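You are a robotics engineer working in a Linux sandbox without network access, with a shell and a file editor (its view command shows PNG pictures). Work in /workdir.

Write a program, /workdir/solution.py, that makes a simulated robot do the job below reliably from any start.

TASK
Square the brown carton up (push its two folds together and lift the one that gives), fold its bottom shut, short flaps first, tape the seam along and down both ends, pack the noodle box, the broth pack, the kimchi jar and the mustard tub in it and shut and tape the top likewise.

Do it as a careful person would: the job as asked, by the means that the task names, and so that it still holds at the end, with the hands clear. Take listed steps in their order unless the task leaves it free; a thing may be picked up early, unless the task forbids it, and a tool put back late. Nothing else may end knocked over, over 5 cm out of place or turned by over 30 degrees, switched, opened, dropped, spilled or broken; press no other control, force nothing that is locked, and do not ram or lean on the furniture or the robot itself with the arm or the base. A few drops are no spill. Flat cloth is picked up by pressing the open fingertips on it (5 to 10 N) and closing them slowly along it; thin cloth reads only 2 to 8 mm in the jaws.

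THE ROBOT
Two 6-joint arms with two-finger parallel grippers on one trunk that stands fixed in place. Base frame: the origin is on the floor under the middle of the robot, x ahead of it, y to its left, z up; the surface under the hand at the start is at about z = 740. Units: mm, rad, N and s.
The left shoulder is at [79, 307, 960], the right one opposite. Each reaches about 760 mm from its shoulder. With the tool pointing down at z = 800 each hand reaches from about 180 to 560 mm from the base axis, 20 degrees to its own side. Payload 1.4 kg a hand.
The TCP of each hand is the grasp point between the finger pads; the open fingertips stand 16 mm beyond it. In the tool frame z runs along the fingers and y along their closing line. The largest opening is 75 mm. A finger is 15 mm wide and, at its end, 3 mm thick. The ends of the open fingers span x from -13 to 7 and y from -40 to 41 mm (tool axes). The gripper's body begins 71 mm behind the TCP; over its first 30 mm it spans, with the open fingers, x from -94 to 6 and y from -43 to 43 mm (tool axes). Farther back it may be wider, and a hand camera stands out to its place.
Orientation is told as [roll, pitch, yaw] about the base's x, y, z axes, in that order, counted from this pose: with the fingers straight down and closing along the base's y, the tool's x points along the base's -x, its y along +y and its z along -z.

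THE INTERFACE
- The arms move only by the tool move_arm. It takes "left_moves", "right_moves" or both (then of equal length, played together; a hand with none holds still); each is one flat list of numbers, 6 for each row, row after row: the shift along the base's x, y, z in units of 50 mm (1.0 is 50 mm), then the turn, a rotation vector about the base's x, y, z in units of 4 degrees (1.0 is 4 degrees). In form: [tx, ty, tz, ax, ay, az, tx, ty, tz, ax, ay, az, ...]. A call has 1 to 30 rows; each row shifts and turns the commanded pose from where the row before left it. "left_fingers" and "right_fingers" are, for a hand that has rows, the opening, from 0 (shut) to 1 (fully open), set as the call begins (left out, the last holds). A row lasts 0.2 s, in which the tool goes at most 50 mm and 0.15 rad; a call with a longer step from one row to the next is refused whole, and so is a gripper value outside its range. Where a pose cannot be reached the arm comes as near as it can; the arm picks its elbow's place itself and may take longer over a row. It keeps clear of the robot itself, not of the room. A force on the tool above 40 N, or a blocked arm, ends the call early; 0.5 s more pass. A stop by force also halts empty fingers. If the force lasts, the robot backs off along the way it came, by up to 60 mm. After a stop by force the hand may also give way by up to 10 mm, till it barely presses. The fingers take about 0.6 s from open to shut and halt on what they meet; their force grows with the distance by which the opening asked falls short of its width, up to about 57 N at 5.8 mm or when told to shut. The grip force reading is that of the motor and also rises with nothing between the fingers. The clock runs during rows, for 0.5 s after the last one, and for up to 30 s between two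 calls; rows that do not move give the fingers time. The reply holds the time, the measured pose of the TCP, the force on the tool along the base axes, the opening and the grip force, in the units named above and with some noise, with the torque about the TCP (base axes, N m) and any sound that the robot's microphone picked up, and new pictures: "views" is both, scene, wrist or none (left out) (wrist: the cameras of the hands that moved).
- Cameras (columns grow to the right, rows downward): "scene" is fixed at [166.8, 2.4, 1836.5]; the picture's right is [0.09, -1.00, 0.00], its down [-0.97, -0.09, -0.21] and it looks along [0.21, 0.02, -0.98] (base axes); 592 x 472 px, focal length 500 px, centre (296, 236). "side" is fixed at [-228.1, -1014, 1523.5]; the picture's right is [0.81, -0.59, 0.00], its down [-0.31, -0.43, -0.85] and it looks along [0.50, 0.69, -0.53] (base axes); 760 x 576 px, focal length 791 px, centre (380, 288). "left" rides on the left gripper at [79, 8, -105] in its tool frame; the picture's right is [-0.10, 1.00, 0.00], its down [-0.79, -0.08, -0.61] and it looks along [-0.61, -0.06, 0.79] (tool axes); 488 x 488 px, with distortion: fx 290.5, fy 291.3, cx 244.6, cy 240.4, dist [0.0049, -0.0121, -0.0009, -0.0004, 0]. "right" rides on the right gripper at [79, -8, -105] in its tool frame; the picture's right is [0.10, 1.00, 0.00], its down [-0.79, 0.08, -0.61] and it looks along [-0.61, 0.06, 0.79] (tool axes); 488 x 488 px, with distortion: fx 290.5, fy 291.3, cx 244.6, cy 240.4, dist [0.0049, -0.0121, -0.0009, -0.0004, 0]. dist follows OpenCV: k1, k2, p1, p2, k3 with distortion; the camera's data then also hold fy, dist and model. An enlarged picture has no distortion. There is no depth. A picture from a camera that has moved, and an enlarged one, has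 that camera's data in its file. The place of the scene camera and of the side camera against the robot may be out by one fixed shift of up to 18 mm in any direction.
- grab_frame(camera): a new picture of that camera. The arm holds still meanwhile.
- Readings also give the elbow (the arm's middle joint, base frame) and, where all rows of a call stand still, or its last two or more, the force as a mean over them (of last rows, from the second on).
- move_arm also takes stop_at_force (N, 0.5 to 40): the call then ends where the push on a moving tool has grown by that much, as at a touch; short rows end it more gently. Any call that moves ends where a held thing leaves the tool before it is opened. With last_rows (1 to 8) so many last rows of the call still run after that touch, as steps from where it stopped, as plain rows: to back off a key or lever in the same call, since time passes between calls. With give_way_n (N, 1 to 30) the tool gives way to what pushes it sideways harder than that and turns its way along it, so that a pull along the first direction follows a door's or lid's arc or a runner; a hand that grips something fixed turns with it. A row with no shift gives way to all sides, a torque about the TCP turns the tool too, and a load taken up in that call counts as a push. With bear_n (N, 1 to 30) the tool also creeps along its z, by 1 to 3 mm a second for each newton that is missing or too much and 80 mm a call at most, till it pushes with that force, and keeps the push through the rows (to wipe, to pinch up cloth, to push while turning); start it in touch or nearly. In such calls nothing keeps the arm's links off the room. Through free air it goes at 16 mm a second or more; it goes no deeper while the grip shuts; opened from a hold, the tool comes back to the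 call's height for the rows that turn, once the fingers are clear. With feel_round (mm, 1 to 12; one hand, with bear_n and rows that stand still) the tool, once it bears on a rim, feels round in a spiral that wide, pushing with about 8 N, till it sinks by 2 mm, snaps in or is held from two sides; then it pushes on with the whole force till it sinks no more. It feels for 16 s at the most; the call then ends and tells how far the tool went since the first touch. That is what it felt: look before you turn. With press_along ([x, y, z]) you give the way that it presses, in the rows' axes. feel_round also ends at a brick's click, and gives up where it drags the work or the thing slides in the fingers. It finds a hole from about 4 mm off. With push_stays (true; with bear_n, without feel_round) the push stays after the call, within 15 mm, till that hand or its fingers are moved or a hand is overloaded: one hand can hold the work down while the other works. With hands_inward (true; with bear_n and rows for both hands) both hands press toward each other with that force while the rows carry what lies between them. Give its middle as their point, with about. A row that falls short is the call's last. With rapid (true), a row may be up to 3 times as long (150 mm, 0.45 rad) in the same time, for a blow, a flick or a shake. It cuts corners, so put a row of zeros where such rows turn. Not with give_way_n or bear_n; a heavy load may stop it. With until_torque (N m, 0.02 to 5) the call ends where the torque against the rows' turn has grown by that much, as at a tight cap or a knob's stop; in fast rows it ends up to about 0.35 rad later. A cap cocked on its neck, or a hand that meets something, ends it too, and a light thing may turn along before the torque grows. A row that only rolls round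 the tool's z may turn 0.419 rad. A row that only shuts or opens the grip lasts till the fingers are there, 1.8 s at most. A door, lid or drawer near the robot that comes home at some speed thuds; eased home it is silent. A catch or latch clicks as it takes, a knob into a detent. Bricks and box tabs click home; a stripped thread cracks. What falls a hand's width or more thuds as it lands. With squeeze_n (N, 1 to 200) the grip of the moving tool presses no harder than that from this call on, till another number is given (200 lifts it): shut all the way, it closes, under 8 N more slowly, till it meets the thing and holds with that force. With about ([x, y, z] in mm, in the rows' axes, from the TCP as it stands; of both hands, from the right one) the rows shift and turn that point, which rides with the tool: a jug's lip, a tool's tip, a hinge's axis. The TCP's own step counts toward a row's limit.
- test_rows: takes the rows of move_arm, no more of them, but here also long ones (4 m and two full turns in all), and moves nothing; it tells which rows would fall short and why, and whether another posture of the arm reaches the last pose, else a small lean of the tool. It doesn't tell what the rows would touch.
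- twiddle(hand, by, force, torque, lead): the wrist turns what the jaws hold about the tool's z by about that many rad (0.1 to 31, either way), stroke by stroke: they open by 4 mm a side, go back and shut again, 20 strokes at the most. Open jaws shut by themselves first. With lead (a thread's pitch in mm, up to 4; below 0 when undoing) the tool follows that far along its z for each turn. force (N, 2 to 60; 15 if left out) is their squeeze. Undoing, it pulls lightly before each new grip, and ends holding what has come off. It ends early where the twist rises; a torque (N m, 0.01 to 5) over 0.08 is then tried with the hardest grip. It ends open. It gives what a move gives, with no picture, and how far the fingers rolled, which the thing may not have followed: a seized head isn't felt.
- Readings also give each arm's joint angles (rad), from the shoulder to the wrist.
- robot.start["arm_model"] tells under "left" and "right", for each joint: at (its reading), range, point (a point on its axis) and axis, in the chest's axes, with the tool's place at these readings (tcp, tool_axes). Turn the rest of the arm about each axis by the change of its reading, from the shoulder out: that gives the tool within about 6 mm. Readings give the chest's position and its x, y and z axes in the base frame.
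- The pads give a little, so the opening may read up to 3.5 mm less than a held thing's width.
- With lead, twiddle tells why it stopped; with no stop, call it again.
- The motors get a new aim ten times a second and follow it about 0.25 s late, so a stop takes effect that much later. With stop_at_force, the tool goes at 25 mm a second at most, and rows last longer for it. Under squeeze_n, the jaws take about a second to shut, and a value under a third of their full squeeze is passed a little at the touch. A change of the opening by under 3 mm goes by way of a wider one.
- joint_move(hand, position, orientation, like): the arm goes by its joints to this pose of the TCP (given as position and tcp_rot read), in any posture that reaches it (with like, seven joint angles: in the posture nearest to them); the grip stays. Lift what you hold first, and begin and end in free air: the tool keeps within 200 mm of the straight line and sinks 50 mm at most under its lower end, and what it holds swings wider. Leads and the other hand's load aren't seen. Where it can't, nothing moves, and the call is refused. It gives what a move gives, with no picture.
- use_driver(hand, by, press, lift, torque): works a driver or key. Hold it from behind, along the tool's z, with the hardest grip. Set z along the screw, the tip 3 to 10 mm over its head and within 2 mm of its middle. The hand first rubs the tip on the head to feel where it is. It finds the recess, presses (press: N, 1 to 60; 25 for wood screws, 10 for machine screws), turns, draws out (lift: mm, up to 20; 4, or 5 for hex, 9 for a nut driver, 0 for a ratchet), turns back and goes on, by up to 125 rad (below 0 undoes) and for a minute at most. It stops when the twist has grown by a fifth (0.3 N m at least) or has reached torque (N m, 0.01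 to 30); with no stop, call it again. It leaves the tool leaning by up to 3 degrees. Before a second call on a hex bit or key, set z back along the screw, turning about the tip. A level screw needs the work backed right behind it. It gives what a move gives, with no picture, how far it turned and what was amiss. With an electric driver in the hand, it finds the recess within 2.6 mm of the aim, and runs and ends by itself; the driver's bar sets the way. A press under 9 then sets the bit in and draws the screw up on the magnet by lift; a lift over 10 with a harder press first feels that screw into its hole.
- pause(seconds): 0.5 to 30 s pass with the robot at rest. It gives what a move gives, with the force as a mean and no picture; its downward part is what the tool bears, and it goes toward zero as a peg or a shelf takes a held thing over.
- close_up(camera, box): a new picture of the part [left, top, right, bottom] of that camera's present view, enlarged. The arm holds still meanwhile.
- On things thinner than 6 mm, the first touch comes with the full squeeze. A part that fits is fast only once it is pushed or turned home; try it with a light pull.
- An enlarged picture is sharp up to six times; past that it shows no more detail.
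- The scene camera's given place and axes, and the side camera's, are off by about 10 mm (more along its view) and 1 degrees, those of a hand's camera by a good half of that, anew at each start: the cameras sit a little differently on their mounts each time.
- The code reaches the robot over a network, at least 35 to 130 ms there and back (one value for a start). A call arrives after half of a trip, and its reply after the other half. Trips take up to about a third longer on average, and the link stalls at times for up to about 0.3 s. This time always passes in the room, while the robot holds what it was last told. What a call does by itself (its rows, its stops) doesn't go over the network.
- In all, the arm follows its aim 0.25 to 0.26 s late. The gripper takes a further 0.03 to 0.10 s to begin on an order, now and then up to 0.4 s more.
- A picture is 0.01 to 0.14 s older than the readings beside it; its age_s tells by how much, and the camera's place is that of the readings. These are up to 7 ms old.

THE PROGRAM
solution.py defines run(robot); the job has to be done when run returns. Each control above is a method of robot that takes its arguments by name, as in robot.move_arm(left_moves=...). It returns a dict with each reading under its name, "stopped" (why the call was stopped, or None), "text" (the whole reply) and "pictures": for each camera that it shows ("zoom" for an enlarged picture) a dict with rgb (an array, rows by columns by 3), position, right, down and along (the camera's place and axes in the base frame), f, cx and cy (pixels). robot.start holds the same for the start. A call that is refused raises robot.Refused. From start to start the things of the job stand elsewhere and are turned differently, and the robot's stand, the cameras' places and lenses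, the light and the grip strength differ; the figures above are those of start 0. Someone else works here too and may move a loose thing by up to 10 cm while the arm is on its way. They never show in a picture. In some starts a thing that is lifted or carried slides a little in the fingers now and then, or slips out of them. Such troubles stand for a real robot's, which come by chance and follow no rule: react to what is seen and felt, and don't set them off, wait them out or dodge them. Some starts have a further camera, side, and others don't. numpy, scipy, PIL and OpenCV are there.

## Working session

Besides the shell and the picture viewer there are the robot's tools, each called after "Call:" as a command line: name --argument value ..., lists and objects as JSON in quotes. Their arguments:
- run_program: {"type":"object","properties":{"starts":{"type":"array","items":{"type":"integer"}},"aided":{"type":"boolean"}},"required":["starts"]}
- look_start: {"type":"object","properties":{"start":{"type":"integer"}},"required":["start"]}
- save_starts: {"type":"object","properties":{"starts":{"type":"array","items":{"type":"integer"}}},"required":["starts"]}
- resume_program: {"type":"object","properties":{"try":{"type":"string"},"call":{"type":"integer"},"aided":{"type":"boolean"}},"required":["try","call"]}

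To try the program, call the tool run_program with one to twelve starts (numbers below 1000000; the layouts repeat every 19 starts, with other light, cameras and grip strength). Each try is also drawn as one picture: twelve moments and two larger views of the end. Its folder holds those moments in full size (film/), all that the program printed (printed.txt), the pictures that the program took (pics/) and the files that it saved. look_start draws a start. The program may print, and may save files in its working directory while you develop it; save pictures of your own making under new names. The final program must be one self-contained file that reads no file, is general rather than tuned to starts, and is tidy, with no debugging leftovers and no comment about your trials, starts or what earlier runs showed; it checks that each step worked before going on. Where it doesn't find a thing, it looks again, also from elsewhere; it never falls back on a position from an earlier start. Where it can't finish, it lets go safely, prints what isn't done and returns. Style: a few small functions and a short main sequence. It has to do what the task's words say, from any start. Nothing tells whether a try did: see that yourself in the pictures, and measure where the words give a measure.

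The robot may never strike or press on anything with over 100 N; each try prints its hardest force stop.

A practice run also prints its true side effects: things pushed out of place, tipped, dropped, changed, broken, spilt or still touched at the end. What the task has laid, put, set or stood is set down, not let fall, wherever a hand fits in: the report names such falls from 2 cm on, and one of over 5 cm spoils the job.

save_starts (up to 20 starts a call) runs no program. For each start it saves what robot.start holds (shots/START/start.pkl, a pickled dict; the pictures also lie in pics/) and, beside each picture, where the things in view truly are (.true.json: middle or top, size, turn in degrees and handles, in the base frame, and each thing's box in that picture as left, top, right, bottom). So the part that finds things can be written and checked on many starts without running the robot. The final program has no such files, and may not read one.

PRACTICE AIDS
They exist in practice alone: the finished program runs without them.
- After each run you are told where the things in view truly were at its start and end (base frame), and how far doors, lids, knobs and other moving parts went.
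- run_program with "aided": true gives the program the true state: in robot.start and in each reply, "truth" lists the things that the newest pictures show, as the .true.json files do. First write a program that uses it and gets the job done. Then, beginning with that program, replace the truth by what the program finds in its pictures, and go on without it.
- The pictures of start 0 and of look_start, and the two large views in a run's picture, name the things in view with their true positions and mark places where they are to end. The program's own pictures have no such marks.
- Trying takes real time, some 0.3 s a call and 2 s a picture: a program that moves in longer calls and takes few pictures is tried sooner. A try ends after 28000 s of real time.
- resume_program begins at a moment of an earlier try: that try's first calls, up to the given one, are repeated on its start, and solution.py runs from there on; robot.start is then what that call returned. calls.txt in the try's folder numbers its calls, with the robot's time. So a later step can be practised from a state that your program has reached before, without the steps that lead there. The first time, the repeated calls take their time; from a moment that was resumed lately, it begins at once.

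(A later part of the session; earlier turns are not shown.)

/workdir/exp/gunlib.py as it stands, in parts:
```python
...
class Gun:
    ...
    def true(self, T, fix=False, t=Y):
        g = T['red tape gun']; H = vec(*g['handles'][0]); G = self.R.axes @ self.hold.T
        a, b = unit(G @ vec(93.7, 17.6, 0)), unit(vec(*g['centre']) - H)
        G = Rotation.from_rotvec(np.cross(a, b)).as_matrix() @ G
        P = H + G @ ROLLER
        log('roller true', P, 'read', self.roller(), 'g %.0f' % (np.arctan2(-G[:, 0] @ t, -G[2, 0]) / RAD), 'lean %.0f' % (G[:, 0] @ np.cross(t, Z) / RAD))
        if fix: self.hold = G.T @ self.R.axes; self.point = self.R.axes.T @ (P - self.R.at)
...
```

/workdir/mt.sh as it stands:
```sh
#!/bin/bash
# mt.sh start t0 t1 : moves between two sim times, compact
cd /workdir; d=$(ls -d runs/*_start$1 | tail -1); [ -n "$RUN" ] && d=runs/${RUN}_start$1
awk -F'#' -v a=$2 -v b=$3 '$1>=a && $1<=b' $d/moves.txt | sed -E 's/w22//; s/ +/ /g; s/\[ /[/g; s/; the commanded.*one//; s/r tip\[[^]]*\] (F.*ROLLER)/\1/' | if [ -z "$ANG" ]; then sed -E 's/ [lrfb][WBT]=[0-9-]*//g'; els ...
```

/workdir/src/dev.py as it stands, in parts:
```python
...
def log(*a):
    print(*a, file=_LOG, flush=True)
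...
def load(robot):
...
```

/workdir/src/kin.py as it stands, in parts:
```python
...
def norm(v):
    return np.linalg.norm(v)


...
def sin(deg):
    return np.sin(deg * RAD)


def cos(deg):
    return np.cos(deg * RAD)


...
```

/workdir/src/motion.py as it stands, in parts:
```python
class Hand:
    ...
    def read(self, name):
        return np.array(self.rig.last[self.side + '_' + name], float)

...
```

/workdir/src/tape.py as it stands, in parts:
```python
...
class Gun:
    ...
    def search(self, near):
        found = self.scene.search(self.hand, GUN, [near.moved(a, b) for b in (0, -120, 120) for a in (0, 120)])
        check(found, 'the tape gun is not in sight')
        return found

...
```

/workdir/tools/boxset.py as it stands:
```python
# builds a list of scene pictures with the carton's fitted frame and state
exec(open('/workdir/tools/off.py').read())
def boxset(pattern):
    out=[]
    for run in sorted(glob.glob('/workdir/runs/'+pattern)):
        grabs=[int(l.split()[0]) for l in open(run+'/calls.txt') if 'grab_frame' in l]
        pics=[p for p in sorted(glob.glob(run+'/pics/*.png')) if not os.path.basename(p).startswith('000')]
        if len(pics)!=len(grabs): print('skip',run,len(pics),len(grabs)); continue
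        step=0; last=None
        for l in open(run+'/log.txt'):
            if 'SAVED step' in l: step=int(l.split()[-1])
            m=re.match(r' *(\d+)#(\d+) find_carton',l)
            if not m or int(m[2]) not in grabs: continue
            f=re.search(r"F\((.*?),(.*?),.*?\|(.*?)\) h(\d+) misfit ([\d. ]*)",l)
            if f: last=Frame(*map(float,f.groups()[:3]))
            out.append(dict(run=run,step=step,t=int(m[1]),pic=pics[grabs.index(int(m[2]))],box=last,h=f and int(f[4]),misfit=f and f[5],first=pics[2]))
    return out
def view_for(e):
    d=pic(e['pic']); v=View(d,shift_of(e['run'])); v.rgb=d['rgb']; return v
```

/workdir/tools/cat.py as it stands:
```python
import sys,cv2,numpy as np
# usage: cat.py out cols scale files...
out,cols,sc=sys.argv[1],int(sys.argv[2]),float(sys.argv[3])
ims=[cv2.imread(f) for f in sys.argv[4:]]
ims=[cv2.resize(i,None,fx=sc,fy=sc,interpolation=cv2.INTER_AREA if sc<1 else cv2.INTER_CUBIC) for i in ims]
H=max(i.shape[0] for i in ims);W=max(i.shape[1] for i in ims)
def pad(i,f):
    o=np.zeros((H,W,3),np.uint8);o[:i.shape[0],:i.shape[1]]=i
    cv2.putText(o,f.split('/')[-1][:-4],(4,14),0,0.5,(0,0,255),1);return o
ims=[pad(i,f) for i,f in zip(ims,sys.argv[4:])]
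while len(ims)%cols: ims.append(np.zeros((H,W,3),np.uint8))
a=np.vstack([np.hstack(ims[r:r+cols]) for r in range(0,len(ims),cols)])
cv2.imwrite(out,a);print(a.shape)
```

```bash
cd /workdir && grep -n "" runs/071_start38/log.txt | sed -n '/SAVED step 7/,$p' | cut -c1-200 | head -90
```

```text
94:651#291 ======== SAVED step 7
95:651#291 plan_move noodle box -> ((1.00,[ 0  0 13],R),F(488,12,740|-46)) 
96:651#291 plan_move noodle box -> ((1.00,[ 0  0 13],R),F(488,12,740|-46)) 
97:664#293   wrist noodle b F(502,160,744|44) true ([499.0, 158.0, 757.0], 42.0, 0)
98:666#295   wrist noodle b F(502,159,743|44) true ([499.0, 158.0, 757.0], 42.0, 0)
99:671#297 pick_up l noodle box (1.00,[ 0  0 13],R) 875 -> 743.33 w47.9 mount[ -4   2 -12]
100:682#301 let_go l 40 -> None [487  13 760]
101:689#305 find_carton  -> F(400,-170,740|89) h190 misfit 1.2 rW=88 rB=92
102:689#305 plan_move noodle box -> ((1.00,[ 0  0 13],R),F(488,12,740|-46)) 
103:689#305 plan_move noodle box -> ((1.00,[ 0  0 13],R),F(488,12,740|-46)) 
104:702#307   wrist noodle b F(489,13,743|-47) true ([487.0, 17.0, 757.0], -48.0, 0)
105:704#309   wrist noodle b F(487,11,742|-47) true ([487.0, 17.0, 757.0], -48.0, 0)
106:709#311 pick_up l noodle box (1.00,[ 0  0 13],R) 875 -> 741.90 w47.9 mount[-4  3 -9]
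107:719#315 let_go l 40 -> None [487  13 757]
108:726#319 find_carton  -> F(398,-173,740|89) h190 misfit 1.2 rW=88 rB=92
109:735#322   wrist noodle b F(490,28,751|-43) true ([487.0, 17.0, 757.0], -47.0, 0)
110:737#324   wrist noodle b F(488,29,749|-43) true ([487.0, 17.0, 757.0], -47.0, 0)
111:742#326 pick_up r noodle box (0.00,[ 0  0 15],R) 965.50 -> 749.33 w49.0 mount[ 2  2 -7]
112:758#332 let_go r 44.20 796.33 -> None [ 435 -175  765]
113:766#335 find_carton  -> F(402,-177,740|87) h190 misfit 0.9 rW=88 rB=90
114:766#335 stow noodle box R [-3  0 31] 749.33 [0 0 0] -> [ 436 -174  750] [0 0 0]
115:766#335 find_packed noodle box -> [ 424 -169  748] 
116:766#335 pack noodle box -> None 
117:767#336 ======== SAVED step 8
118:777#339   wrist broth pa F(287,142,744|82) true ([287.0, 126.0, 772.0], 86.0, 0)
119:779#341   wrist broth pa F(288,142,740|80) true ([287.0, 126.0, 772.0], 86.0, 0)
120:783#343 pick_up r broth pack (0.00,[ 0  0 45],R) 965.50 -> 740.12 w59.5 mount[ 7  2 -3]
121:800#349 let_go r 39.65 851.12 -> None [ 419 -188  818]
122:807#352 find_carton  -> F(410,-174,740|84) h190 misfit 0.9 rW=88 rB=90
123:807#352 stow broth pack R [-3  0 61] 740.12 [-12   5  -0] -> [ 417 -189  773] [-12   5  -0]
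124:807#352 find_packed broth pack -> [ 414 -179  782] 
125:807#352 pack broth pack -> None 
126:809#353 ======== SAVED step 9
127:816#356   wrist kimchi j F(382,98,752|-1) true ([378.0, 86.0, 770.0], -100.0, 0)
128:818#358   wrist kimchi j F(383,96,750|-1) true ([378.0, 86.0, 770.0], -100.0, 0)
129:822#360 pick_up r kimchi jar (0.00,[ 0  0 41],R) 965.50 -> 750.00 w53.0 mount[ 2  2 -5]
130:836#364 let_go r 79.11 819.00 FAILED Failed the kimchi jar would not go down to its place
131:836#364 stow kimchi jar R [-3  0 57] 750.00 [-12   5  -0] FAILED Failed the kimchi jar would not go down to its place
132:836#364 pack kimchi jar FAILED Failed the kimchi jar would not go down to its place
133:855#371 let_go r 40 -> None [398  93 765]
134:866#376 back_off  -> None 
135:866#377 find_carton  -> F(408,-174,740|83) h190 misfit 1.0 rW=88 rB=90
136:875#380   wrist kimchi j F(383,122,747|-1) true ([383.0, 109.0, 770.0], -100.0, 0)
137:877#382   wrist kimchi j F(384,123,749|-1) true ([383.0, 109.0, 770.0], -100.0, 0)
138:881#384 pick_up r kimchi jar (0.00,[ 0  0 41],R) 965.50 -> 749.01 w53.0 mount[ 3  2 -4]
139:903#392 let_go r 74.88 818.01 -> None [ 374 -172  800]
140:909#395 find_carton  -> F(408,-174,740|83) h190 misfit 1.0 rW=88 rB=90
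141:909#395 stow kimchi jar R [-3  0 57] 749.01 [-12   5  -0] -> [ 373 -171  759] [-12   5  -0]
142:909#395 find_packed kimchi jar -> [ 358 -173  744] 
143:909#395 pack kimchi jar -> None 
144:910#396 ======== SAVED step 10
145:910#396 plan_move mustard tub -> ((0.00,[ 0  0 21],R),F(440,84,740|-0)) 
146:910#396 plan_move mustard tub -> ((0.00,[ 0  0 21],R),F(440,84,740|-0)) 
147:921#398   wrist mustard  F(533,84,743|-1) true ([529.0, 84.0, 760.0], 170.0, 0)
148:922#400   wrist mustard  F(532,84,742|-0) true ([529.0, 84.0, 760.0], 170.0, 0)
149:928#402 pick_up l mustard tub (0.00,[ 0  0 21],R) 875 -> 741.87 w44.9 mount[ -4   2 -10]
150:938#406 let_go l 40 -> None [440  85 762]
151:944#410 find_carton  -> F(408,-174,740|83) h190 misfit 1.0 rW=88 rB=90
152:953#413   wrist mustard  F(439,99,746|-0) true ([438.0, 85.0, 760.0], 170.0, 0)
153:955#415   wrist mustard  F(437,99,744|-0) true ([438.0, 85.0, 760.0], 170.0, 0)
154:960#417 pick_up r mustard tub (0.00,[ 0  0 21],R) 965.50 -> 743.93 w45.2 mount[ 2  1 -3]
155:982#425 let_go r 57.37 852.93 -> None [ 387 -168  816]
156:987#428 find_carton  -> F(408,-174,740|83) h190 misfit 1.1 rW=88 rB=90
157:987#428 stow mustard tub R [-3  0 37] 743.93 [-15  -1  -0] -> [ 387 -168  795] [-15  -1  -0]
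158:987#428 find_packed mustard tub -> None 
159:987#428 pack mustard tub -> None 
160:988#429 ======== SAVED step 11
161:1001#432 fold_short_flaps 115.50 FAILED Failed stopped in row 19 (right hand): the force on the tool passed its limit at 63 N (the readings are from after the stop); the commanded pose is now the 
162:1017#442 back_off  -> None 
163:1017#443 find_carton  -> F(411,-169,740|83) h190 misfit 2.3 rW=88 rB=90 rT=54
164:1030#446 fold_short_flaps 115.50 FAILED Failed stopped in row 20 (right hand): the force on the tool passed its limit at 63 N (the readings are from after the stop); the commanded pose is now the 
165:1046#456 back_off  -> None 
166:1046#457 find_carton  -> F(411,-168,740|83) h190 misfit 2.4 rW=88 rB=90 rT=54
167:1058#460 fold_short_flaps 115.50 FAILED Failed stopped in row 20 (right hand): the force on the tool passed its limit at 54 N (the readings are from after the stop); the commanded pose is now the 
168:1076#470 back_off  -> None 
169:1076#471 find_carton  -> F(413,-165,740|83) h190 misfit 2.3 rW=88 rB=90 rT=54
170:1088#474 fold_short_flaps 115.50 FAILED Failed stopped in row 20 (right hand): the force on the tool passed its limit at 60 N (the readings are from after the stop); the commanded pose is now the 
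171:1105#484 back_off  -> None 
172:1105#485 find_carton  -> F(415,-168,740|84) h190 misfit 2.4 rW=88 rB=90 rT=54
173:1117#488 fold_short_flaps 115.50 FAILED Failed stopped in row 20 (right hand): the force on the tool passed its limit at 61 N (the readings are from after the stop); the commanded pose is now the 
174:1133#498 back_off  -> None 
175:1133#499 find_carton  -> F(417,-167,740|84) h190 misfit 2.3 rW=88 rT=54
176:Traceback (most recent call last):
177:  File "solution.py", line 1783, in run
178:    driver(scene, *[globals().get(getattr(s, '__name__', ''), s) for s in step])
179:    ~~~~~~^^^^^^^^^^^^^^^^^^^^^^^^^^^^^^^^^^^^^^^^^^^^^^^^^^^^^^^^^^^^^^^^^^^^^^
180:  File "solution.py", line 1579, in persist
181:    raise Failed('it failed %d times' % TRIES)
182:<run_path>.Failed: it failed 5 times
183:
```

```bash
cd /workdir && RUN=071 W=170 ./mt.sh 38 742 1002; ls runs/071_start38/*.jpg | tail -30 | xargs -n1 basename | tr '\n' ' '
```

```text
742#326 grip r tip[492 22 754] F[1 1 1] w49 
747#327 pack r tip[412 -179 904] F[-1 -0 -1] w49 BOX[397 -180 797 89]
750#328 stow r tip[421 -179 792] F[1 1 -2] w49 BOX[397 -181 798 89]
752#329 grip r tip[422 -180 777] F[-1 0 -2] w49 BOX[398 -183 797 89]
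754#330 grip r tip[430 -177 769] F[-3 0 -1] w49 BOX[400 -184 800 89]
756#331 grip r tip[436 -174 766] F[-2 0 1] w49 BOX[404 -184 804 89]
758#332 grip r tip[435 -175 765] F[-1 -1 2] w58 BOX[405 -183 806 89]
761#333 stow r tip[421 -181 958] F[2 0 0] w58 BOX[402 -184 797 87]
766#334 look r tip[167 -539 1000] F[0 0 -0] w58 BOX[479 -184 797 87]
777#338 _traced_play r tip[272 125 850] F[0 2 0] w74 BOX[479 -184 797 87]
777#338 pick_up r tip[272 125 850] F[0 2 0] w74 
779#340 pick_up r tip[275 136 816] F[-0 1 0] w74 
780#342 pick_up r tip[276 137 780] F[-1 -2 0] w74 
783#343 grip r tip[275 138 779] F[0 1 1] w60 
790#344 pack r tip[411 -188 940] F[1 1 -1] w57 BOX[402 -184 797 87]
792#345 stow r tip[418 -188 842] F[-2 -2 -1] w57 BOX[403 -183 797 87]
794#346 grip r tip[419 -188 828] F[-1 0 -1] w57 BOX[481 -184 797 87]
797#347 grip r tip[419 -188 820] F[0 -0 3] w57 BOX[404 -182 797 87]
799#348 grip r tip[419 -188 820] F[-3 -1 3] w57 
800#349 grip r tip[419 -188 818] F[-1 -0 -0] w67 BOX[409 -180 797 84]
803#350 stow r tip[420 -189 961] F[-1 -0 -0] w67 
807#351 look r tip[180 -534 1004] F[0 -1 2] w67 BOX[486 -184 797 84]
816#355 _traced_play r tip[376 90 849] F[-1 -4 -2] w75 BOX[486 -184 797 84]
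816#355 pick_up r tip[376 90 849] F[-1 -4 -2] w75 
818#357 pick_up r tip[384 98 822] F[-0 0 1] w75 
819#359 pick_up r tip[384 97 789] F[-2 -2 -0] w75 
822#360 grip r tip[384 97 788] F[-1 1 -0] w53 
831#362 _traced_play r tip[401 -176 939] F[0 1 -1] w53 BOX[409 -180 797 84]
831#362 pack r tip[401 -176 939] F[0 1 -1] w53 
833#363 stow r tip[358 -170 849] F[-3 1 14] w52 BOX[409 -180 797 84]
836#364 grip r tip[361 -170 852] F[-5 1 4] w52 BOX[409 -180 797 84]
847#367 _traced_play r tip[397 93 798] F[2 2 -2] w52 BOX[486 -184 797 84]
847#367 put_back r tip[397 93 798] F[2 2 -2] w52 
849#368 grip r tip[397 92 780] F[-1 -0 -1] w52 
851#369 grip r tip[397 92 766] F[1 1 3] w52 
854#370 grip r tip[397 93 766] F[-1 -1 3] w52 
855#371 grip r tip[398 93 765] F[-0 0 -0] w62 
856#372 relax r tip[398 95 763] F[-2 -1 -0] w62 
857#373 grip r tip[398 95 763] F[0 0 0] w73 
858#374 shift r tip[398 88 806] F[0 -0 -1] w73 
860#375 back_off r tip[398 90 991] F[-2 -2 -2] w73 
866#376 back_off r tip[180 -533 1007] F[-1 -1 1] w73 BOX[486 -184 797 84]
875#379 _traced_play r tip[381 113 852] F[1 -0 1] w73 BOX[486 -184 797 84]
875#379 pick_up r tip[381 113 852] F[1 -0 1] w73 
877#381 pick_up r tip[384 122 819] F[1 1 -1] w73 BOX[486 -184 797 84]
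878#383 pick_up r tip[385 124 792] F[1 2 -0] w73 
881#384 grip r tip[384 123 790] F[-1 -1 -0] w53 
891#386 _traced_play r tip[399 -175 942] F[-1 0 -1] w53 BOX[409 -180 797 84]
891#386 pack r tip[399 -175 942] F[-1 0 -1] w53 
893#387 stow r tip[375 -171 844] F[-1 -1 -1] w53 
895#388 grip r tip[374 -172 829] F[0 -1 -1] w53 
898#389 grip r tip[373 -172 814] F[-1 -0 -0] w53 
900#390 grip r tip[370 -172 806] F[-3 -0 1] w53 
902#391 grip r tip[368 -172 803] F[-2 -1 2] w53 BOX[409 -180 797 84]
903#392 grip r tip[374 -172 800] F[0 -0 -1] w63 BOX[409 -180 797 84]
906#393 stow r tip[381 -171 963] F[-2 -1 -1] w63 
909#394 look r tip[187 -535 1003] F[0 -0 1] w63 BOX[486 -184 797 84]
921#397 pick_up l tip[526 89 832] F[2 -0 0] w75 BOX[486 -184 797 84]
922#399 pick_up l tip[533 84 798] F[0 0 0] w75 
924#401 pick_up l tip[532 83 765] F[-3 1 0] w75 
928#402 grip l tip[532 84 763] F[1 -1 -1] w45 
930#403 move_aside l tip[440 84 777] F[-0 -1 -1] w45 
933#404 grip l tip[440 85 762] F[-3 1 1] w45 
935#405 grip l tip[440 85 761] F[-1 1 5] w45 
938#406 grip l tip[440 85 762] F[-0 0 -1] w55 
939#407 shift l tip[441 84 802] F[1 0 -0] w55 
940#408 move_aside l tip[441 84 875] F[-1 0 -1] w55 
944#409 look l tip[178 535 1008] F[0 -1 -2] w55 BOX[486 -184 797 84]
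953#412 _traced_play r tip[444 91 829] F[0 -0 -1] w75 BOX[486 -184 797 84]
953#412 pick_up r tip[444 91 829] F[0 -0 -1] w75 
955#414 pick_up r tip[446 97 795] F[-0 0 1] w75 
956#416 pick_up r tip[444 99 762] F[1 0 -0] w75 
960#417 grip r tip[444 99 762] F[1 2 2] w45 
970#419 _traced_play r tip[409 -171 918] F[1 1 -0] w45 BOX[409 -180 797 84]
970#419 pack r tip[409 -171 918] F[1 1 -0] w45 
971#420 stow r tip[387 -168 861] F[0 0 0] w45 
974#421 grip r tip[387 -168 846] F[-0 -1 0] w45 
976#422 grip r tip[387 -169 832] F[-1 -1 -0] w45 
978#423 grip r tip[387 -168 817] F[0 0 -1] w45 
981#424 grip r tip[387 -168 816] F[1 1 4] w45 
982#425 grip r tip[387 -168 816] F[0 0 0] w55 
984#426 stow r tip[387 -168 964] F[-0 -1 -1] w55 
987#427 look r tip[179 -534 1006] F[0 -2 0] w55 BOX[486 -184 797 84]
996#431 _traced_play l tip[427 -1 951] F[-1 -0 0] w49 | r tip[388 -348 947] F[-2 1 -1] w49 BOX[409 -180 797 84]
996#431 fold_short_flaps l tip[427 -1 951] F[-1 -0 0] w49 | r tip[388 -348 947] F[-2 1 -1] w49 
1001#432 fold_short_flaps l tip[417 -125 845] F[2 -2 2] w49 | r tip[398 -231 854] F[-4 -6 19] w49 stopped in row 19 (right hand): the force on the tool passed its limit a
s35_noo.jpg s36_noo.jpg s37_box.jpg s38_noo.jpg s39_noo.jpg s40_box.jpg s41_noo.jpg s42_noo.jpg s43_box.jpg s44_bro.jpg s45_bro.jpg s46_box.jpg s47_kim.jpg s48_kim.jpg s49_box.jpg s50_kim.jpg s51_kim.jpg s52_box.jpg s53_mus.jpg s54_mus.jpg s55_box.jpg s56_mus.jpg s57_mus.jpg s58_box.jpg s59_box.jpg s60_box.jpg s61_box.jpg s62_box.jpg s63_box.jpg s64_fail.jpg 
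```

```bash
cd /workdir && python3 - <<'E'
import cv2, numpy as np, glob
d='runs/071_start38/'
ims=[]
for n in ('s43','s46','s49','s52','s58','s59'):
    im=cv2.imread(glob.glob(d+n+'*.jpg')[0])
    h,w=im.shape[:2]
    ims.append(cv2.resize(im[230:430,440:720],None,fx=1.8,fy=1.8,interpolation=cv2.INTER_CUBIC))
cv2.imwrite('view/a.png',np.vstack([np.hstack(ims[:3]),np.hstack(ims[3:])]))
E
```

```text
(no output)
```

View /workdir/view/a.png

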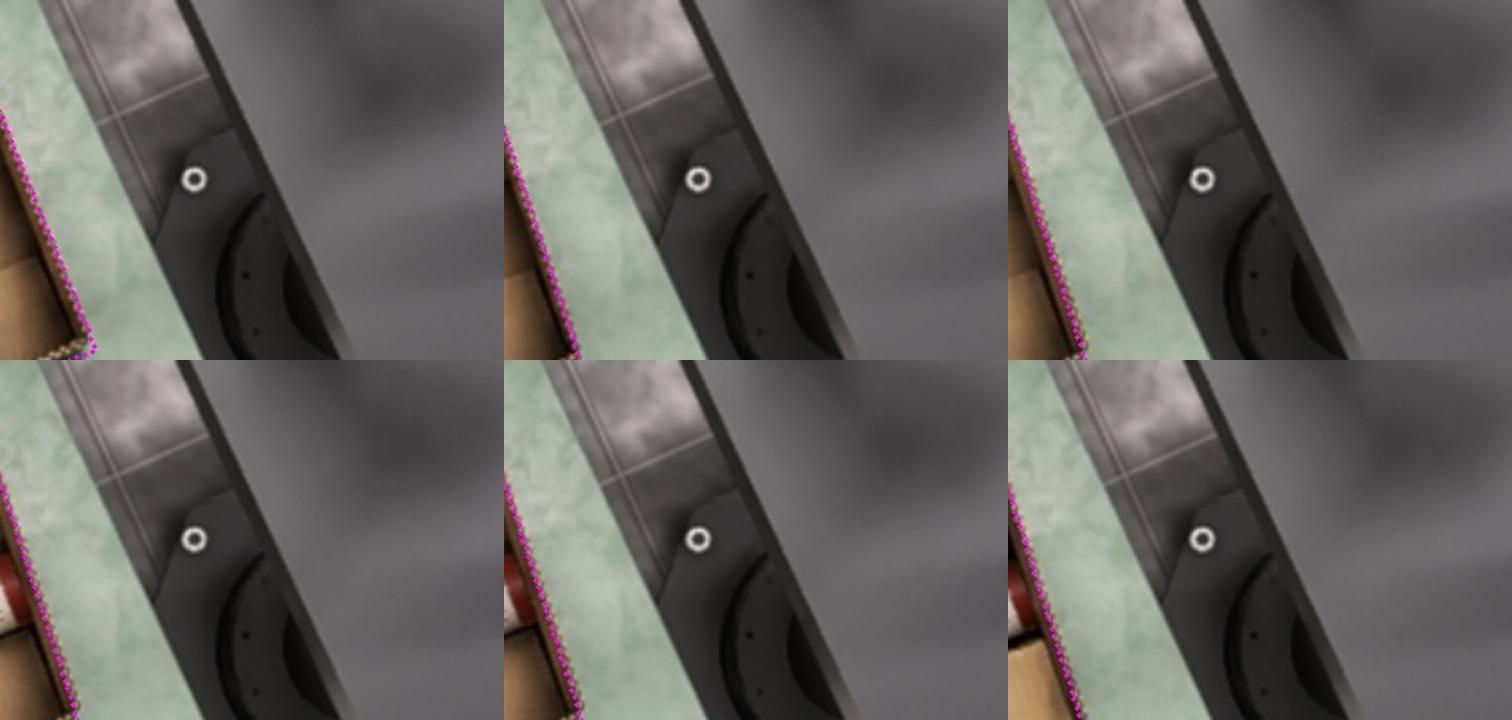

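```bash
cd /workdir && cat > tools/boxcrop.py <<'E'
import cv2, numpy as np, glob, sys
# boxcrop.py RUN START s43 s46 ... : crops round the largest magenta outline
ims=[]
for n in sys.argv[3:]:
    st,n=n.split(':') if ':' in n else (sys.argv[2],n)
    im=cv2.imread(glob.glob('runs/%s_start%s/%s*.jpg'%(sys.argv[1],st,n))[0])
    m=((im[...,0]>170)&(im[...,2]>170)&(im[...,1]<110)).astype(np.uint8)
    k,l,s,c=cv2.connectedComponentsWithStats(cv2.dilate(m,np.ones((7,7))))
    i=1+np.argmax(s[1:,2]*s[1:,3]); x,y=int(s[i,0]+s[i,2]/2),int(s[i,1]+s[i,3]/2)
    im=cv2.copyMakeBorder(im,130,130,130,130,0)
    ims.append(cv2.resize(im[y:y+260,x:x+260],None,fx=1.6,fy=1.6,interpolation=cv2.INTER_CUBIC))
while len(ims)%3: ims.append(ims[0]*0)
cv2.imwrite('view/a.png',np.vstack([np.hstack(ims[i:i+3]) for i in range(0,len(ims),3)]))
E
python3 tools/boxcrop.py 071 38 s43 s46 s49 s52 s58 s59
```

```text
(no output)
```

View /workdir/view/a.png

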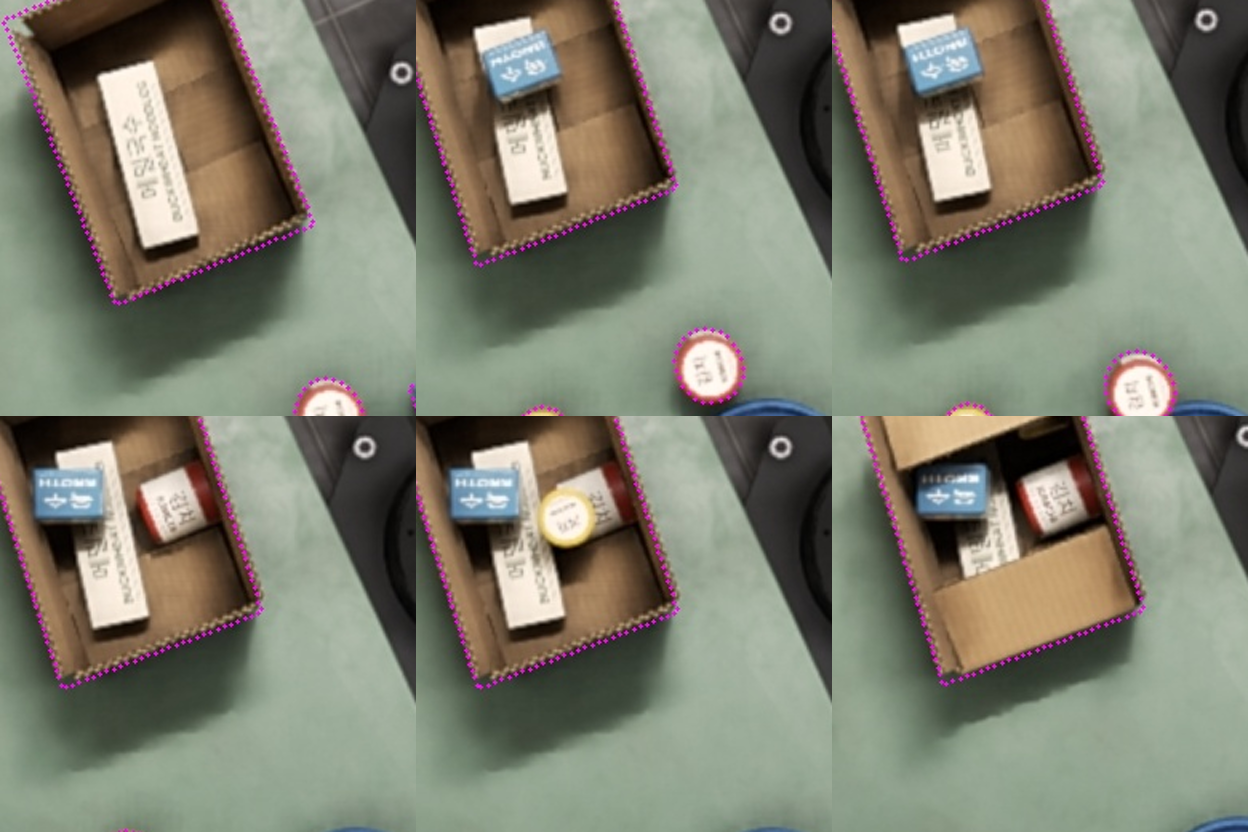

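```bash
cd /workdir && python3 - <<'E'
import re,glob,numpy as np
for d in sorted(glob.glob('runs/07[01]_start*')):
    L=open(d+'/log.txt').read().split('\n'); out=[]; box=prev=None
    for l in L:
        m=re.search(r'find_carton .*-> F\((-?\d+),(-?\d+),\d+\|(-?\d+)\)',l)
        if m: prev,box=box,[float(x) for x in m.groups()]
        m=re.search(r'let_go r .*-> None \[ *(\S+) +(\S+) +(\S+)\]',l)
        if m: z=float(m[3])
        m=re.search(r'stow (\w+) \w+ R \[ *\S+ +\S+ +(\S+)\] (\S+) ',l)
        if m: foot,table=float(m[2]),float(m[3])
        m=re.search(r'find_packed (\w+) \w+ -> (None|\[ *(\S+) +(\S+) +(\S+)\])',l)
        if m:
            if m[2]=='None': out.append(m[1][:3]+' None'); continue
            a=np.radians(box[2]); v=np.array([float(m[3])-box[0],float(m[4])-box[1]])
            out.append('%s L%+.0f C%+.0f dz%+.0f mv%.0f'%(m[1][:3],v@[np.cos(a),np.sin(a)],v@[-np.sin(a),np.cos(a)],z-(foot-16)-table-(float(m[5])-740),np.hypot(box[0]-prev[0],box[1]-prev[1])))
    if out: print(d[5:],' | '.join(out))
E
```

```text
070_start26 noo L-2 C-18 dz+8 mv8 | bro L-4 C-12 dz-11 mv1 | kim None | mus L-1 C+38 dz-7 mv0
070_start34 noo L-1 C-25 dz+2 mv4 | bro L+8 C-10 dz-6 mv3
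071_start21 noo L-1 C-18 dz+1 mv8 | bro L+23 C-12 dz-11 mv1 | bro L-2 C-17 dz-8 mv1 | kim L+7 C+43 dz+14 mv0 | mus L+2 C+46 dz-3 mv2
071_start25 noo L+8 C-24 dz-1 mv14
071_start28 noo L+7 C-24 dz-3 mv8 | bro None | kim L+0 C+44 dz+6 mv1 | mus L-2 C+45 dz-2 mv0
071_start29 noo L+8 C-24 dz+1 mv5 | bro L+23 C-9 dz-6 mv2 | bro L-0 C-15 dz-6 mv2 | kim L+4 C+45 dz+16 mv0 | mus L-3 C+39 dz-6 mv0
071_start32 noo L+7 C-23 dz-0 mv9 | bro None | kim L+9 C+49 dz+10 mv0 | mus None
071_start33 noo L+5 C-20 dz-0 mv5 | bro L+2 C-17 dz-3 mv0 | kim L+3 C+48 dz+2 mv0
071_start34 noo L-4 C-20 dz+8 mv8 | bro L-2 C-10 dz-9 mv4
071_start35 noo L+5 C-19 dz+7 mv12 | bro L+17 C-19 dz-5 mv1 | bro L-13 C-16 dz-4 mv0 | bro L-0 C-22 dz-2 mv3 | kim L+3 C+47 dz+1 mv0 | mus None
071_start38 noo L+9 C-22 dz-7 mv6 | bro L-5 C-5 dz-9 mv9 | kim L-5 C+50 dz+6 mv0 | mus None
071_start39 noo L+6 C-20 dz+2 mv5 | bro L-19 C-10 dz-11 mv1 | bro L-3 C-14 dz-11 mv13 | kim L-6 C+53 dz+18 mv0 | mus L-3 C+38 dz-4 mv0
071_start43 noo L+10 C-21 dz-3 mv4 | bro L-14 C-14 dz-12 mv4 | bro L-0 C-14 dz-12 mv1 | kim L+3 C+38 dz+5 mv1
```

```bash
cd /workdir && for s in 21 28 29 32 35 39; do n=$(grep -c . runs/071_start$s/log.txt); ls runs/071_start$s/*box.jpg | wc -l | tr '\n' ' '; awk '/find_carton.*->/{k++} /SAVED step 11/{print k; exit}' runs/071_start$s/log.txt; done; a=""; for s in 21 28 29 32 35 39; do k=$(awk '/find_carton.*->/{k++} /SAVED step 11/{print k; exit}' runs/071_start$s/log.txt); f=$(ls runs/071_start$s/*box.jpg | xargs -n1 basename | sort -t_ -k1.2n | sed -n ${k}p); a="$a $s:${f%%_*}_"; done; echo $a; python3 tools/boxcrop.py 071 0 $a
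```

```text
25 21
31 21
25 21
29 22
30 26
45 38
21:s51_ 28:s49_ 29:s49_ 32:s50_ 35:s60_ 39:s100_
```

View /workdir/view/a.png

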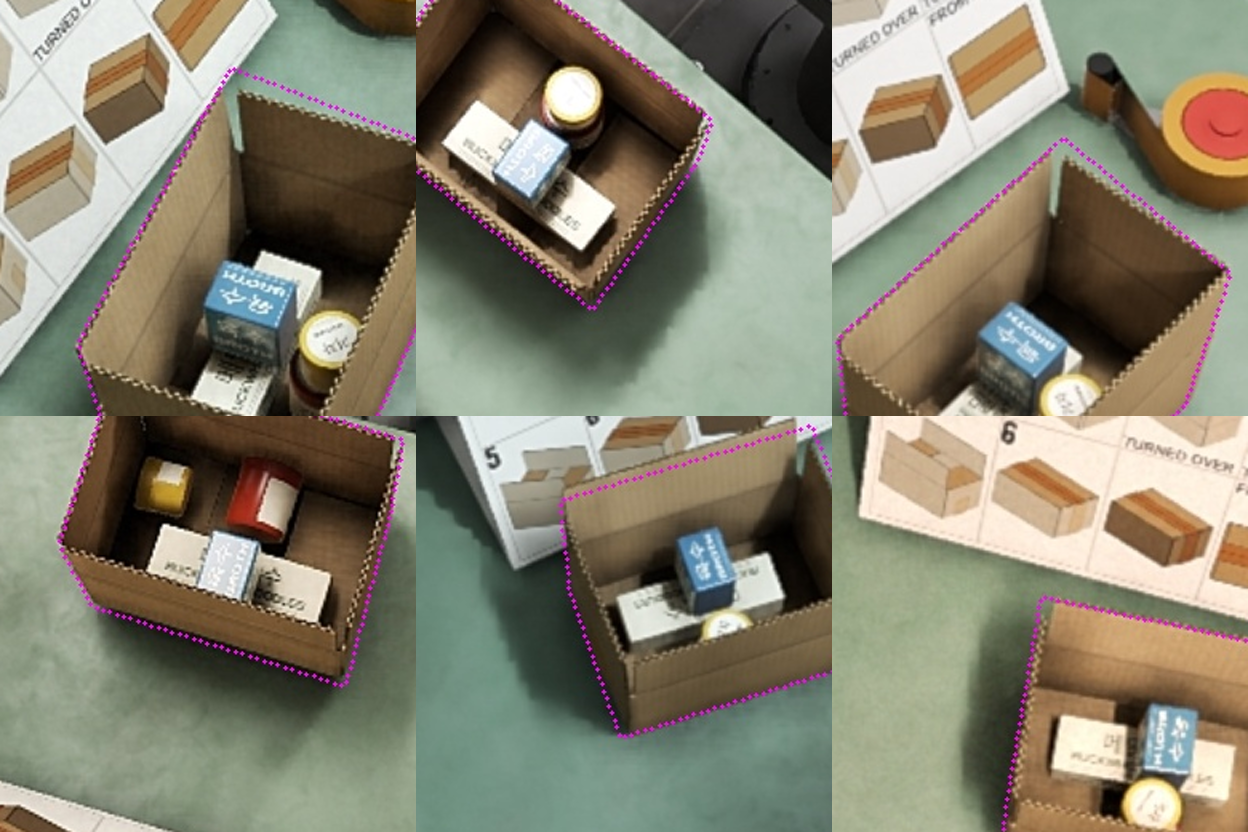

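```bash
cd /workdir && python3 - <<'E'
import re,glob,numpy as np
for d in sorted(glob.glob('runs/07[01]_start*')):
    L=open(d+'/log.txt').read().split('\n'); M=open(d+'/moves.txt').read().split('\n'); out=[]; box=None; first=False
    for l in L:
        m=re.search(r'find_carton .*-> F\((-?\d+),(-?\d+),\d+\|(-?\d+)\)',l)
        if m: box=[float(x) for x in m.groups()]
        m=re.search(r'wrist .* F\((-?\d+),(-?\d+),(\d+)\|(-?\d+)\) true \(\[(\S+), (\S+),',l)
        if m: seen=np.array([float(x) for x in m.groups()])
        m=re.search(r'#(\d+) pick_up r (broth|noodle).*-> \d',l)
        if m:
            mv=[x for x in M if '#%s '%m[1] in x][0]; tip=np.array(re.search(r'tip\[(.*?)\]',mv)[1].split(),float)
            a=np.radians(seen[3]+(90 if m[2]=='broth' else 0)); x=np.array([np.cos(a),np.sin(a)])
            out_=(seen[:2]-(60,-300)); 
            if x@out_>0: x=-x
            off=(seen[:2]-tip[:2])@x-3; first=True; tru=(seen[4:6]-seen[:2])
        m=re.search(r'stow (\w+) .* (\[.*\])$',l)
        if m: err=m[2]
        m=re.search(r'find_packed (broth|noodle) \w+ -> \[ *(\S+) +(\S+) +(\S+)\]',l)
        if m and first:
            first=False; a=np.radians(box[2]); v=np.array([float(m[2])-box[0],float(m[3])-box[1]])
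            out.append('%s off%+.0f L%+.0f resid%+.0f z%d cos%.1f true-seen%s'%(m[1][:3],off,v@[np.cos(a),np.sin(a)],v@[np.cos(a),np.sin(a)]+off,seen[2],x@out_/np.linalg.norm(out_),tru))
    if out: print(d[5:],' | '.join(out))
E
```

```text
070_start26 noo off-3 L-2 resid-5 z743 cos-0.6 true-seen[-1. -7.] | bro off-3 L-4 resid-7 z736 cos-0.4 true-seen[ 1. -4.]
070_start34 noo off-1 L-1 resid-2 z747 cos-0.6 true-seen[ 1. -9.] | bro off-14 L+8 resid-6 z739 cos-1.0 true-seen[ -1. -12.]
071_start21 noo off-3 L-1 resid-4 z741 cos-0.3 true-seen[10. -1.] | bro off-14 L+23 resid+9 z744 cos-1.0 true-seen[-3.  3.]
071_start25 noo off-3 L+8 resid+5 z744 cos-0.6 true-seen[ 1. -3.]
071_start28 noo off-2 L+7 resid+5 z742 cos-0.7 true-seen[-5.  7.]
071_start29 noo off-3 L+8 resid+6 z748 cos-0.3 true-seen[ 1. -6.] | bro off-13 L+23 resid+9 z739 cos-1.0 true-seen[ 1. -8.]
071_start32 noo off-3 L+7 resid+4 z743 cos-0.6 true-seen[-2.  4.]
071_start33 noo off-4 L+5 resid+2 z748 cos-0.2 true-seen[ 4. -5.] | bro off-2 L+2 resid+1 z740 cos-0.3 true-seen[-1. -4.]
071_start34 noo off-3 L-4 resid-7 z747 cos-0.6 true-seen[ 2. -9.] | bro off-2 L-2 resid-4 z743 cos-0.4 true-seen[  7. -15.]
071_start35 noo off-3 L+5 resid+2 z743 cos-0.9 true-seen[  0. -11.] | bro off-3 L+17 resid+14 z741 cos-0.3 true-seen[  6. -13.]
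071_start38 noo off+5 L+9 resid+14 z749 cos-0.2 true-seen[ -1. -12.] | bro off-15 L-5 resid-20 z740 cos-0.3 true-seen[ -1. -16.]
071_start39 noo off-4 L+6 resid+2 z750 cos-0.2 true-seen[  9. -14.] | bro off-11 L-19 resid-29 z739 cos-0.5 true-seen[  1. -11.]
071_start43 noo off-3 L+10 resid+7 z749 cos-0.3 true-seen[ 5. -9.] | bro off-12 L-14 resid-26 z740 cos-0.5 true-seen[ 7. -7.]
```

```bash
cd /workdir && grep -E "find_limits|survey" runs/071_start33/log.txt | cut -c1-250; tail -22 runs/071_start33/log.txt | head -12 | cut -c1-170; RUN=071 W=150 ./mt.sh 33 915 945; python3 - <<'E'
import json,glob
for s in (14,):
    seen={}
    for f in glob.glob('shots/%d/pics/*.true.json'%s):
        d=json.load(open(f)); d=d if isinstance(d,list) else d.get('things',d)
        for t in d: seen[t['name']]=t
    for n,t in seen.items():
        if 'carton' not in n: print(n,{k:v for k,v in t.items() if k not in('name','box')})
E
cat tools/plan.py | head -60
```

```text
 20#8 find_limits  -> None F(620,-178,740|0)F(245,-178,740|0)
 24#11 survey  -> None F(400,-170,740|90)nooF(381,187,740|-1)[388.0, 186.0, 757.0] broF(359,107,740|-43)[364.0, 107.0, 772.0] kimF(531,185,740|0)[534.0, 184.0, 770.0] musF(545,278,740|-0)[548.0, 276.0, 760.0]
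913#409 find_carton  -> F(400,-171,740|92) h190 misfit 3.2 rW=88 rB=90
913#409 stow kimchi jar R [-3  0 57] 746.18 [-6 -1 -0] -> [ 357 -171  752] [-6 -1 -0]
913#409 find_packed kimchi jar -> [ 352 -170  744] 
913#409 pack kimchi jar -> None 
915#410 ======== SAVED step 10
915#410 plan_move mustard tub -> ((0.00,[ 0  0 21],R),F(428,96,740|-0)) 
915#410 plan_move mustard tub -> ((0.00,[ 0  0 21],R),F(428,96,740|-0)) 
932#412   wrist mustard  F(587,273,755|0) true ([548.0, 276.0, 760.0], -20.0, 0)
932#412 pick_up l mustard tub (0.00,[ 0  0 21],R) 875 FAILED Failed the mustard tub is not where it was
932#412 pack mustard tub FAILED Failed the mustard tub is not where it was
939#417 back_off  FAILED Failed stopped in row 3 (left hand): the force on the tool passed its limit at 40 N (the readings are from after the stop); the commanded pose is
  File "solution.py", line 1699, in _traced_play
932#411 pick_up l tip[557 276 833] F[-4 1 -1] w75 BOX[403 -173 797 92]
935#414 relax l tip[567 275 832] F[3 0 -1] w75 
936#415 grip l tip[571 274 835] F[-2 0 -2] w75 
937#416 shift l tip[597 273 875] F[-18 0 -8] w75 SLACK-0.19 
939#417 back_off l tip[603 273 984] F[-2 0 -2] w75 stopped in row 3 (left hand): the force on the tool passed its limit at 40 N (the readings are from
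noodle box {'centre': [388.0, 185.0, 757.0], 'size': [150.0, 48.0, 34.0], 'yaw': -2.0, 'tilt': 0, 'foot_top_z': [740.0, 774.0]}
broth pack {'centre': [364.0, 107.0, 772.0], 'size': [56.0, 40.0, 64.0], 'yaw': -45.0, 'tilt': 0, 'foot_top_z': [740.0, 804.0]}
kimchi jar {'centre': [534.0, 184.0, 770.0], 'size': [54.0, 54.0, 60.0], 'yaw': -59.0, 'tilt': 0, 'foot_top_z': [740.0, 800.0]}
mustard tub {'centre': [548.0, 276.0, 760.0], 'size': [46.0, 46.0, 40.0], 'yaw': -20.0, 'tilt': 0, 'foot_top_z': [740.0, 780.0]}
tie ring {'centre': [358.0, 535.0, 746.0], 'size': [131.0, 130.0, 12.0], 'yaw': -45.0, 'tilt': 0, 'foot_top_z': [740.0, 752.0]}
splash pan {'centre': [375.0, 360.0, 749.0], 'size': [160.0, 160.0, 18.0], 'yaw': -78.0, 'tilt': 0, 'foot_top_z': [740.0, 758.0]}
# offline planning test: the groceries are teleported with noise
exec(open('/workdir/tools/boxset.py').read())
import time
class Robot:
    Refused = KeyError
    def __init__(s):
        s.start = {'t': 0}
        for side, sg in (('left', 1), ('right', -1)):
            p, R = chain(side, vec(sg * 1.1, -0.25, 1.65, 1.35, 0, 0))[1]
            s.start[side + '_position'] = p; s.start[side + '_tcp_rot'] = Rotation.from_matrix(R @ DOWN.T).as_euler('xyz')
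rng = np.random.default_rng(int(sys.argv[1]) if len(sys.argv) > 1 else 0)
OUT = []
def move_aside(scene, name, drawback):
    t = time.time(); grasp, place = plan_move(scene, name, drawback)
    OUT.append('%s>%d,%d(%.0f%s)' % (name[:3], *place.origin[:2], grasp[0], ' %.0fs' % (time.time() - t) if time.time() - t > 3 else ''))
    scene.things[name] = Frame(*place.origin[:2] + rng.normal(0, 4, 2), place.azimuth + rng.normal(0, 2))
    scene.mark_bare(GROCERIES[name], scene.things[name]); scene.room = 5 * distance_transform_edt(scene.bare)
def drag(scene, goal): scene.carton = goal; OUT.append('drag')
def persist(scene, step, *a): step(scene, *a)
Scene.find_carton = lambda s, *a: s.carton
runs = {}
for run in sorted(glob.glob('/workdir/runs/06[5-9]_*') + glob.glob('/workdir/runs/07*_*')):
    L = open(run + '/log.txt').read() if os.path.exists(run + '/log.txt') else ''
    if 'survey  ->' in L and 'resumed' not in L: runs[int(run.split('start')[1]) % 19] = run, L
for k, (run, L) in sorted(runs.items()):
    if len(sys.argv) > 2 and str(k) not in sys.argv[2:]: continue
    sc = Scene(Rig(Robot())); sc.view = view_of(run, 3); OUT.clear()
    f = sc.view.find(FLAT, sc.carton, 300); sc.carton = Frame(*f.origin[:2], f.azimuth)
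    sc.find_limits(); sc.find_decoys(); sc.mark_bare(FLAT, sc.carton); sc.find_groceries()
    m = re.search(r"wrist red tape F\((.*?),(.*?),.*?\|(.*?)\)", L)
    sc.gun = Gun.__new__(Gun); sc.gun.home = Frame(*map(float, m.groups())); choose_station(sc)
    for n in sc.things:
        if sc.things[n] is None:
            m = re.search(r"wrist %s F\((.*?),(.*?),.*?\|(.*?)\)" % n[:8], L); sc.things[n] = Frame(*map(float, m.groups())); sc.mark_bare(GROCERIES[n], sc.things[n])
    try:
        if len(sys.argv) > 2: print({n[:3]: show(f) for n, f in sc.things.items()}, show(sc.carton), show(sc.leaflet), show(sc.edge))
        lay_ready(sc); OUT.append('|')
        sc.carton = sc.station.moved(*rng.normal(0, 8, 2)); sc.shape = standing(190)[1]
        for name in PACKING:
            for _ in range(2):
                if not packing_grasp(sc, name, sc.things[name]): bring_near(sc, name)
            check(packing_grasp(sc, name, sc.things[name]), 'cannot grip ' + name); sc.things.pop(name); OUT.append(';')
    except Failed as e: OUT.append('FAILED ' + str(e))
    print(k, run[-11:], show(sc.station), ' '.join(OUT), flush=True)
```

```bash
cd /workdir && cat tools/dry.py; python3 tools/cat.py view/a.png 2 1 shots/14/pics/000_scene.png $(ls runs/071_start33/s*mus.jpg | tail -1)
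```

```text
# dry run: how far pose() has to leave the wanted orientation, over stations
exec(open('/workdir/tools/off.py').read())
import traceback, collections
ROWS = set(); WORST = collections.OrderedDict()
class Robot:
    Refused = KeyError
    def __init__(s):
        s.pose = {side: chain(side, vec(sg * 1.1, -0.25, 1.65, 1.35, 0, 0))[1] for side, sg in (('left', 1), ('right', -1))}
        s.start = s.reply()
    def reply(s):
        d = {'text': 'heard: rip rip snap', 'stopped': None, 't': 0}
        for side, (p, R) in s.pose.items():
            d[side + '_position'] = p; d[side + '_tcp_rot'] = Rotation.from_matrix(R @ DOWN.T).as_euler('xyz'); d[side + '_grip_width'] = 22
        return d
    def move_arm(s, **k):
        if 'hands_inward' in k: ROWS.add(len(k['left_moves']) // 6)
        for side in s.pose:
            p, R = s.pose[side]
            for r in np.reshape(k.get(side + '_moves', []), (-1, 6)):
                p, R = p + 50 * r[:3], cv2.Rodrigues(r[3:] * 4 * RAD)[0] @ R
            s.pose[side] = p, R
        return s.reply()
    def pause(s, **k): return s.reply()
_pose = Hand.pose
def pose(self, P, R, push=ZERO, point=TIP):
    out = _pose(self, P, R, push, point)
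    st = [f for f in traceback.extract_stack() if f.filename == 'sol']
    if st[-1].name in ('sync',): return out
    q = posture(self.side, P, R, point); hinges, (p, Q) = chain(self.side, q)
    forces = [(P, push), (p + Q @ self.centre, self.weight * Z)]
    bend = vec(*[sum(axis @ np.cross(at - place, f) for at, f in forces) for axis, place in hinges]) / STIFFNESS
    q0 = joints(self.side, P - R @ point, R) + bend
    p, Q = chain(self.side, posture(self.side, P, R, point, bend))[1]
    a, e = norm(rotvec(Q @ R.T)) / RAD, norm(p + Q @ point - P)
    key = next(f for f in st[::-1] if f.name in TOPS); key = '%s:%d %s' % (key.name, key.lineno - FIRST[key.name], self.side[0])
    j = int(np.argmin(np.minimum(q0 - LIMITS[:, 0], LIMITS[:, 1] - q0)))
    if a > WORST.get(key, (LIM,))[0]: WORST[key] = (a, e, j + 1)
    return out
Hand.pose = pose
LIM = 4
TOPS = 'bend_long_flaps stow stick stand_up fold_short_flaps fold_long_flaps swivel lay_down take put_down hold_both_flaps change_hold line_up up_first_end onto_top along_top down_last_end cut withdraw tape square_up pry drag pack'.split()
FIRST = {}
for i, l in enumerate(_src.split('\n')):
    m = re.match(r'\s*def (\w+)', l)
    if m: FIRST[m[1]] = i + 1
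def check(c, m): pass
Strip.rips = lambda s: 9
def clear(*a, **k): pass
Hand.bear = lambda s, P, R, push, point=TIP, tries=6: (s.go(s.pose(P, R, push, point)), P + 12 * unit(push))[1]
def find_carton(self, likely=None, *o):
    self.rig.park(); self.state = likely or self.state; return self.carton
Scene.find_carton = find_carton; Scene.is_shut = lambda s: True
def trial(x, y, err=0, steps='stand short long tape lay stand2 short2 long2 tape2'):
    WORST.clear()
    sc = Scene(Rig(Robot())); sc.station = Frame(x, y, 90); sc.carton = sc.station
    gun = sc.gun = Gun.__new__(Gun); gun.scene, gun.hand = sc, sc.rig.right
    gun.home = Frame(x - 30, y - 340); gun.place = gun.ready_place()
    def seize(grip):
        gun.grip = grip; gun.hand.go(gun.lying(gun.place, grip, 0)); gun.hand.weight, gun.hand.centre = 3.8, grip[1].T @ (gun.WEIGHT_AT - grip[0])
    gun.seize = seize; gun.sight = lambda *a: 0; gun.strip = None
    def turn_(scene, h, az, f):
        swivel(scene, h, scene.station.moved(by=az + err - 90), f)
    globals()['turn_to'] = turn_
    todo = dict(stand=lambda: stand_up(sc, UPTURNED), short=lambda: fold_short_flaps(sc, UPTURNED), long=lambda: fold_long_flaps(sc, UPTURNED), tape=lambda: tape(sc, UPTURNED, 6),
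                lay=lambda: lay_down(sc), stand2=lambda: stand_up(sc, UPRIGHT), short2=lambda: fold_short_flaps(sc, UPRIGHT), long2=lambda: fold_long_flaps(sc, UPRIGHT), tape2=lambda: tape(sc, UPRIGHT, 9))
    out = []
    for s in steps.split():
        WORST.clear(); todo[s]()
        if WORST: out.append('  %-7s ' % s + '; '.join('%s %.0f°%s J%d' % (k, a, ' %.0fmm' % e if e > 2 else '', j) for k, (a, e, j) in WORST.items()))
    print((x, y, err), round(azimuth_of(SHOULDER['left'] - sc.station.origin) + 19)); print('\n'.join(out))
if __name__ == '__main__':
    for x, y in ((370, -190), (400, -170), (430, -147), (400, -100)):
        for e in (-4, 4): trial(x, y, e)
    print(sorted(ROWS))
(732, 1464, 3)
```

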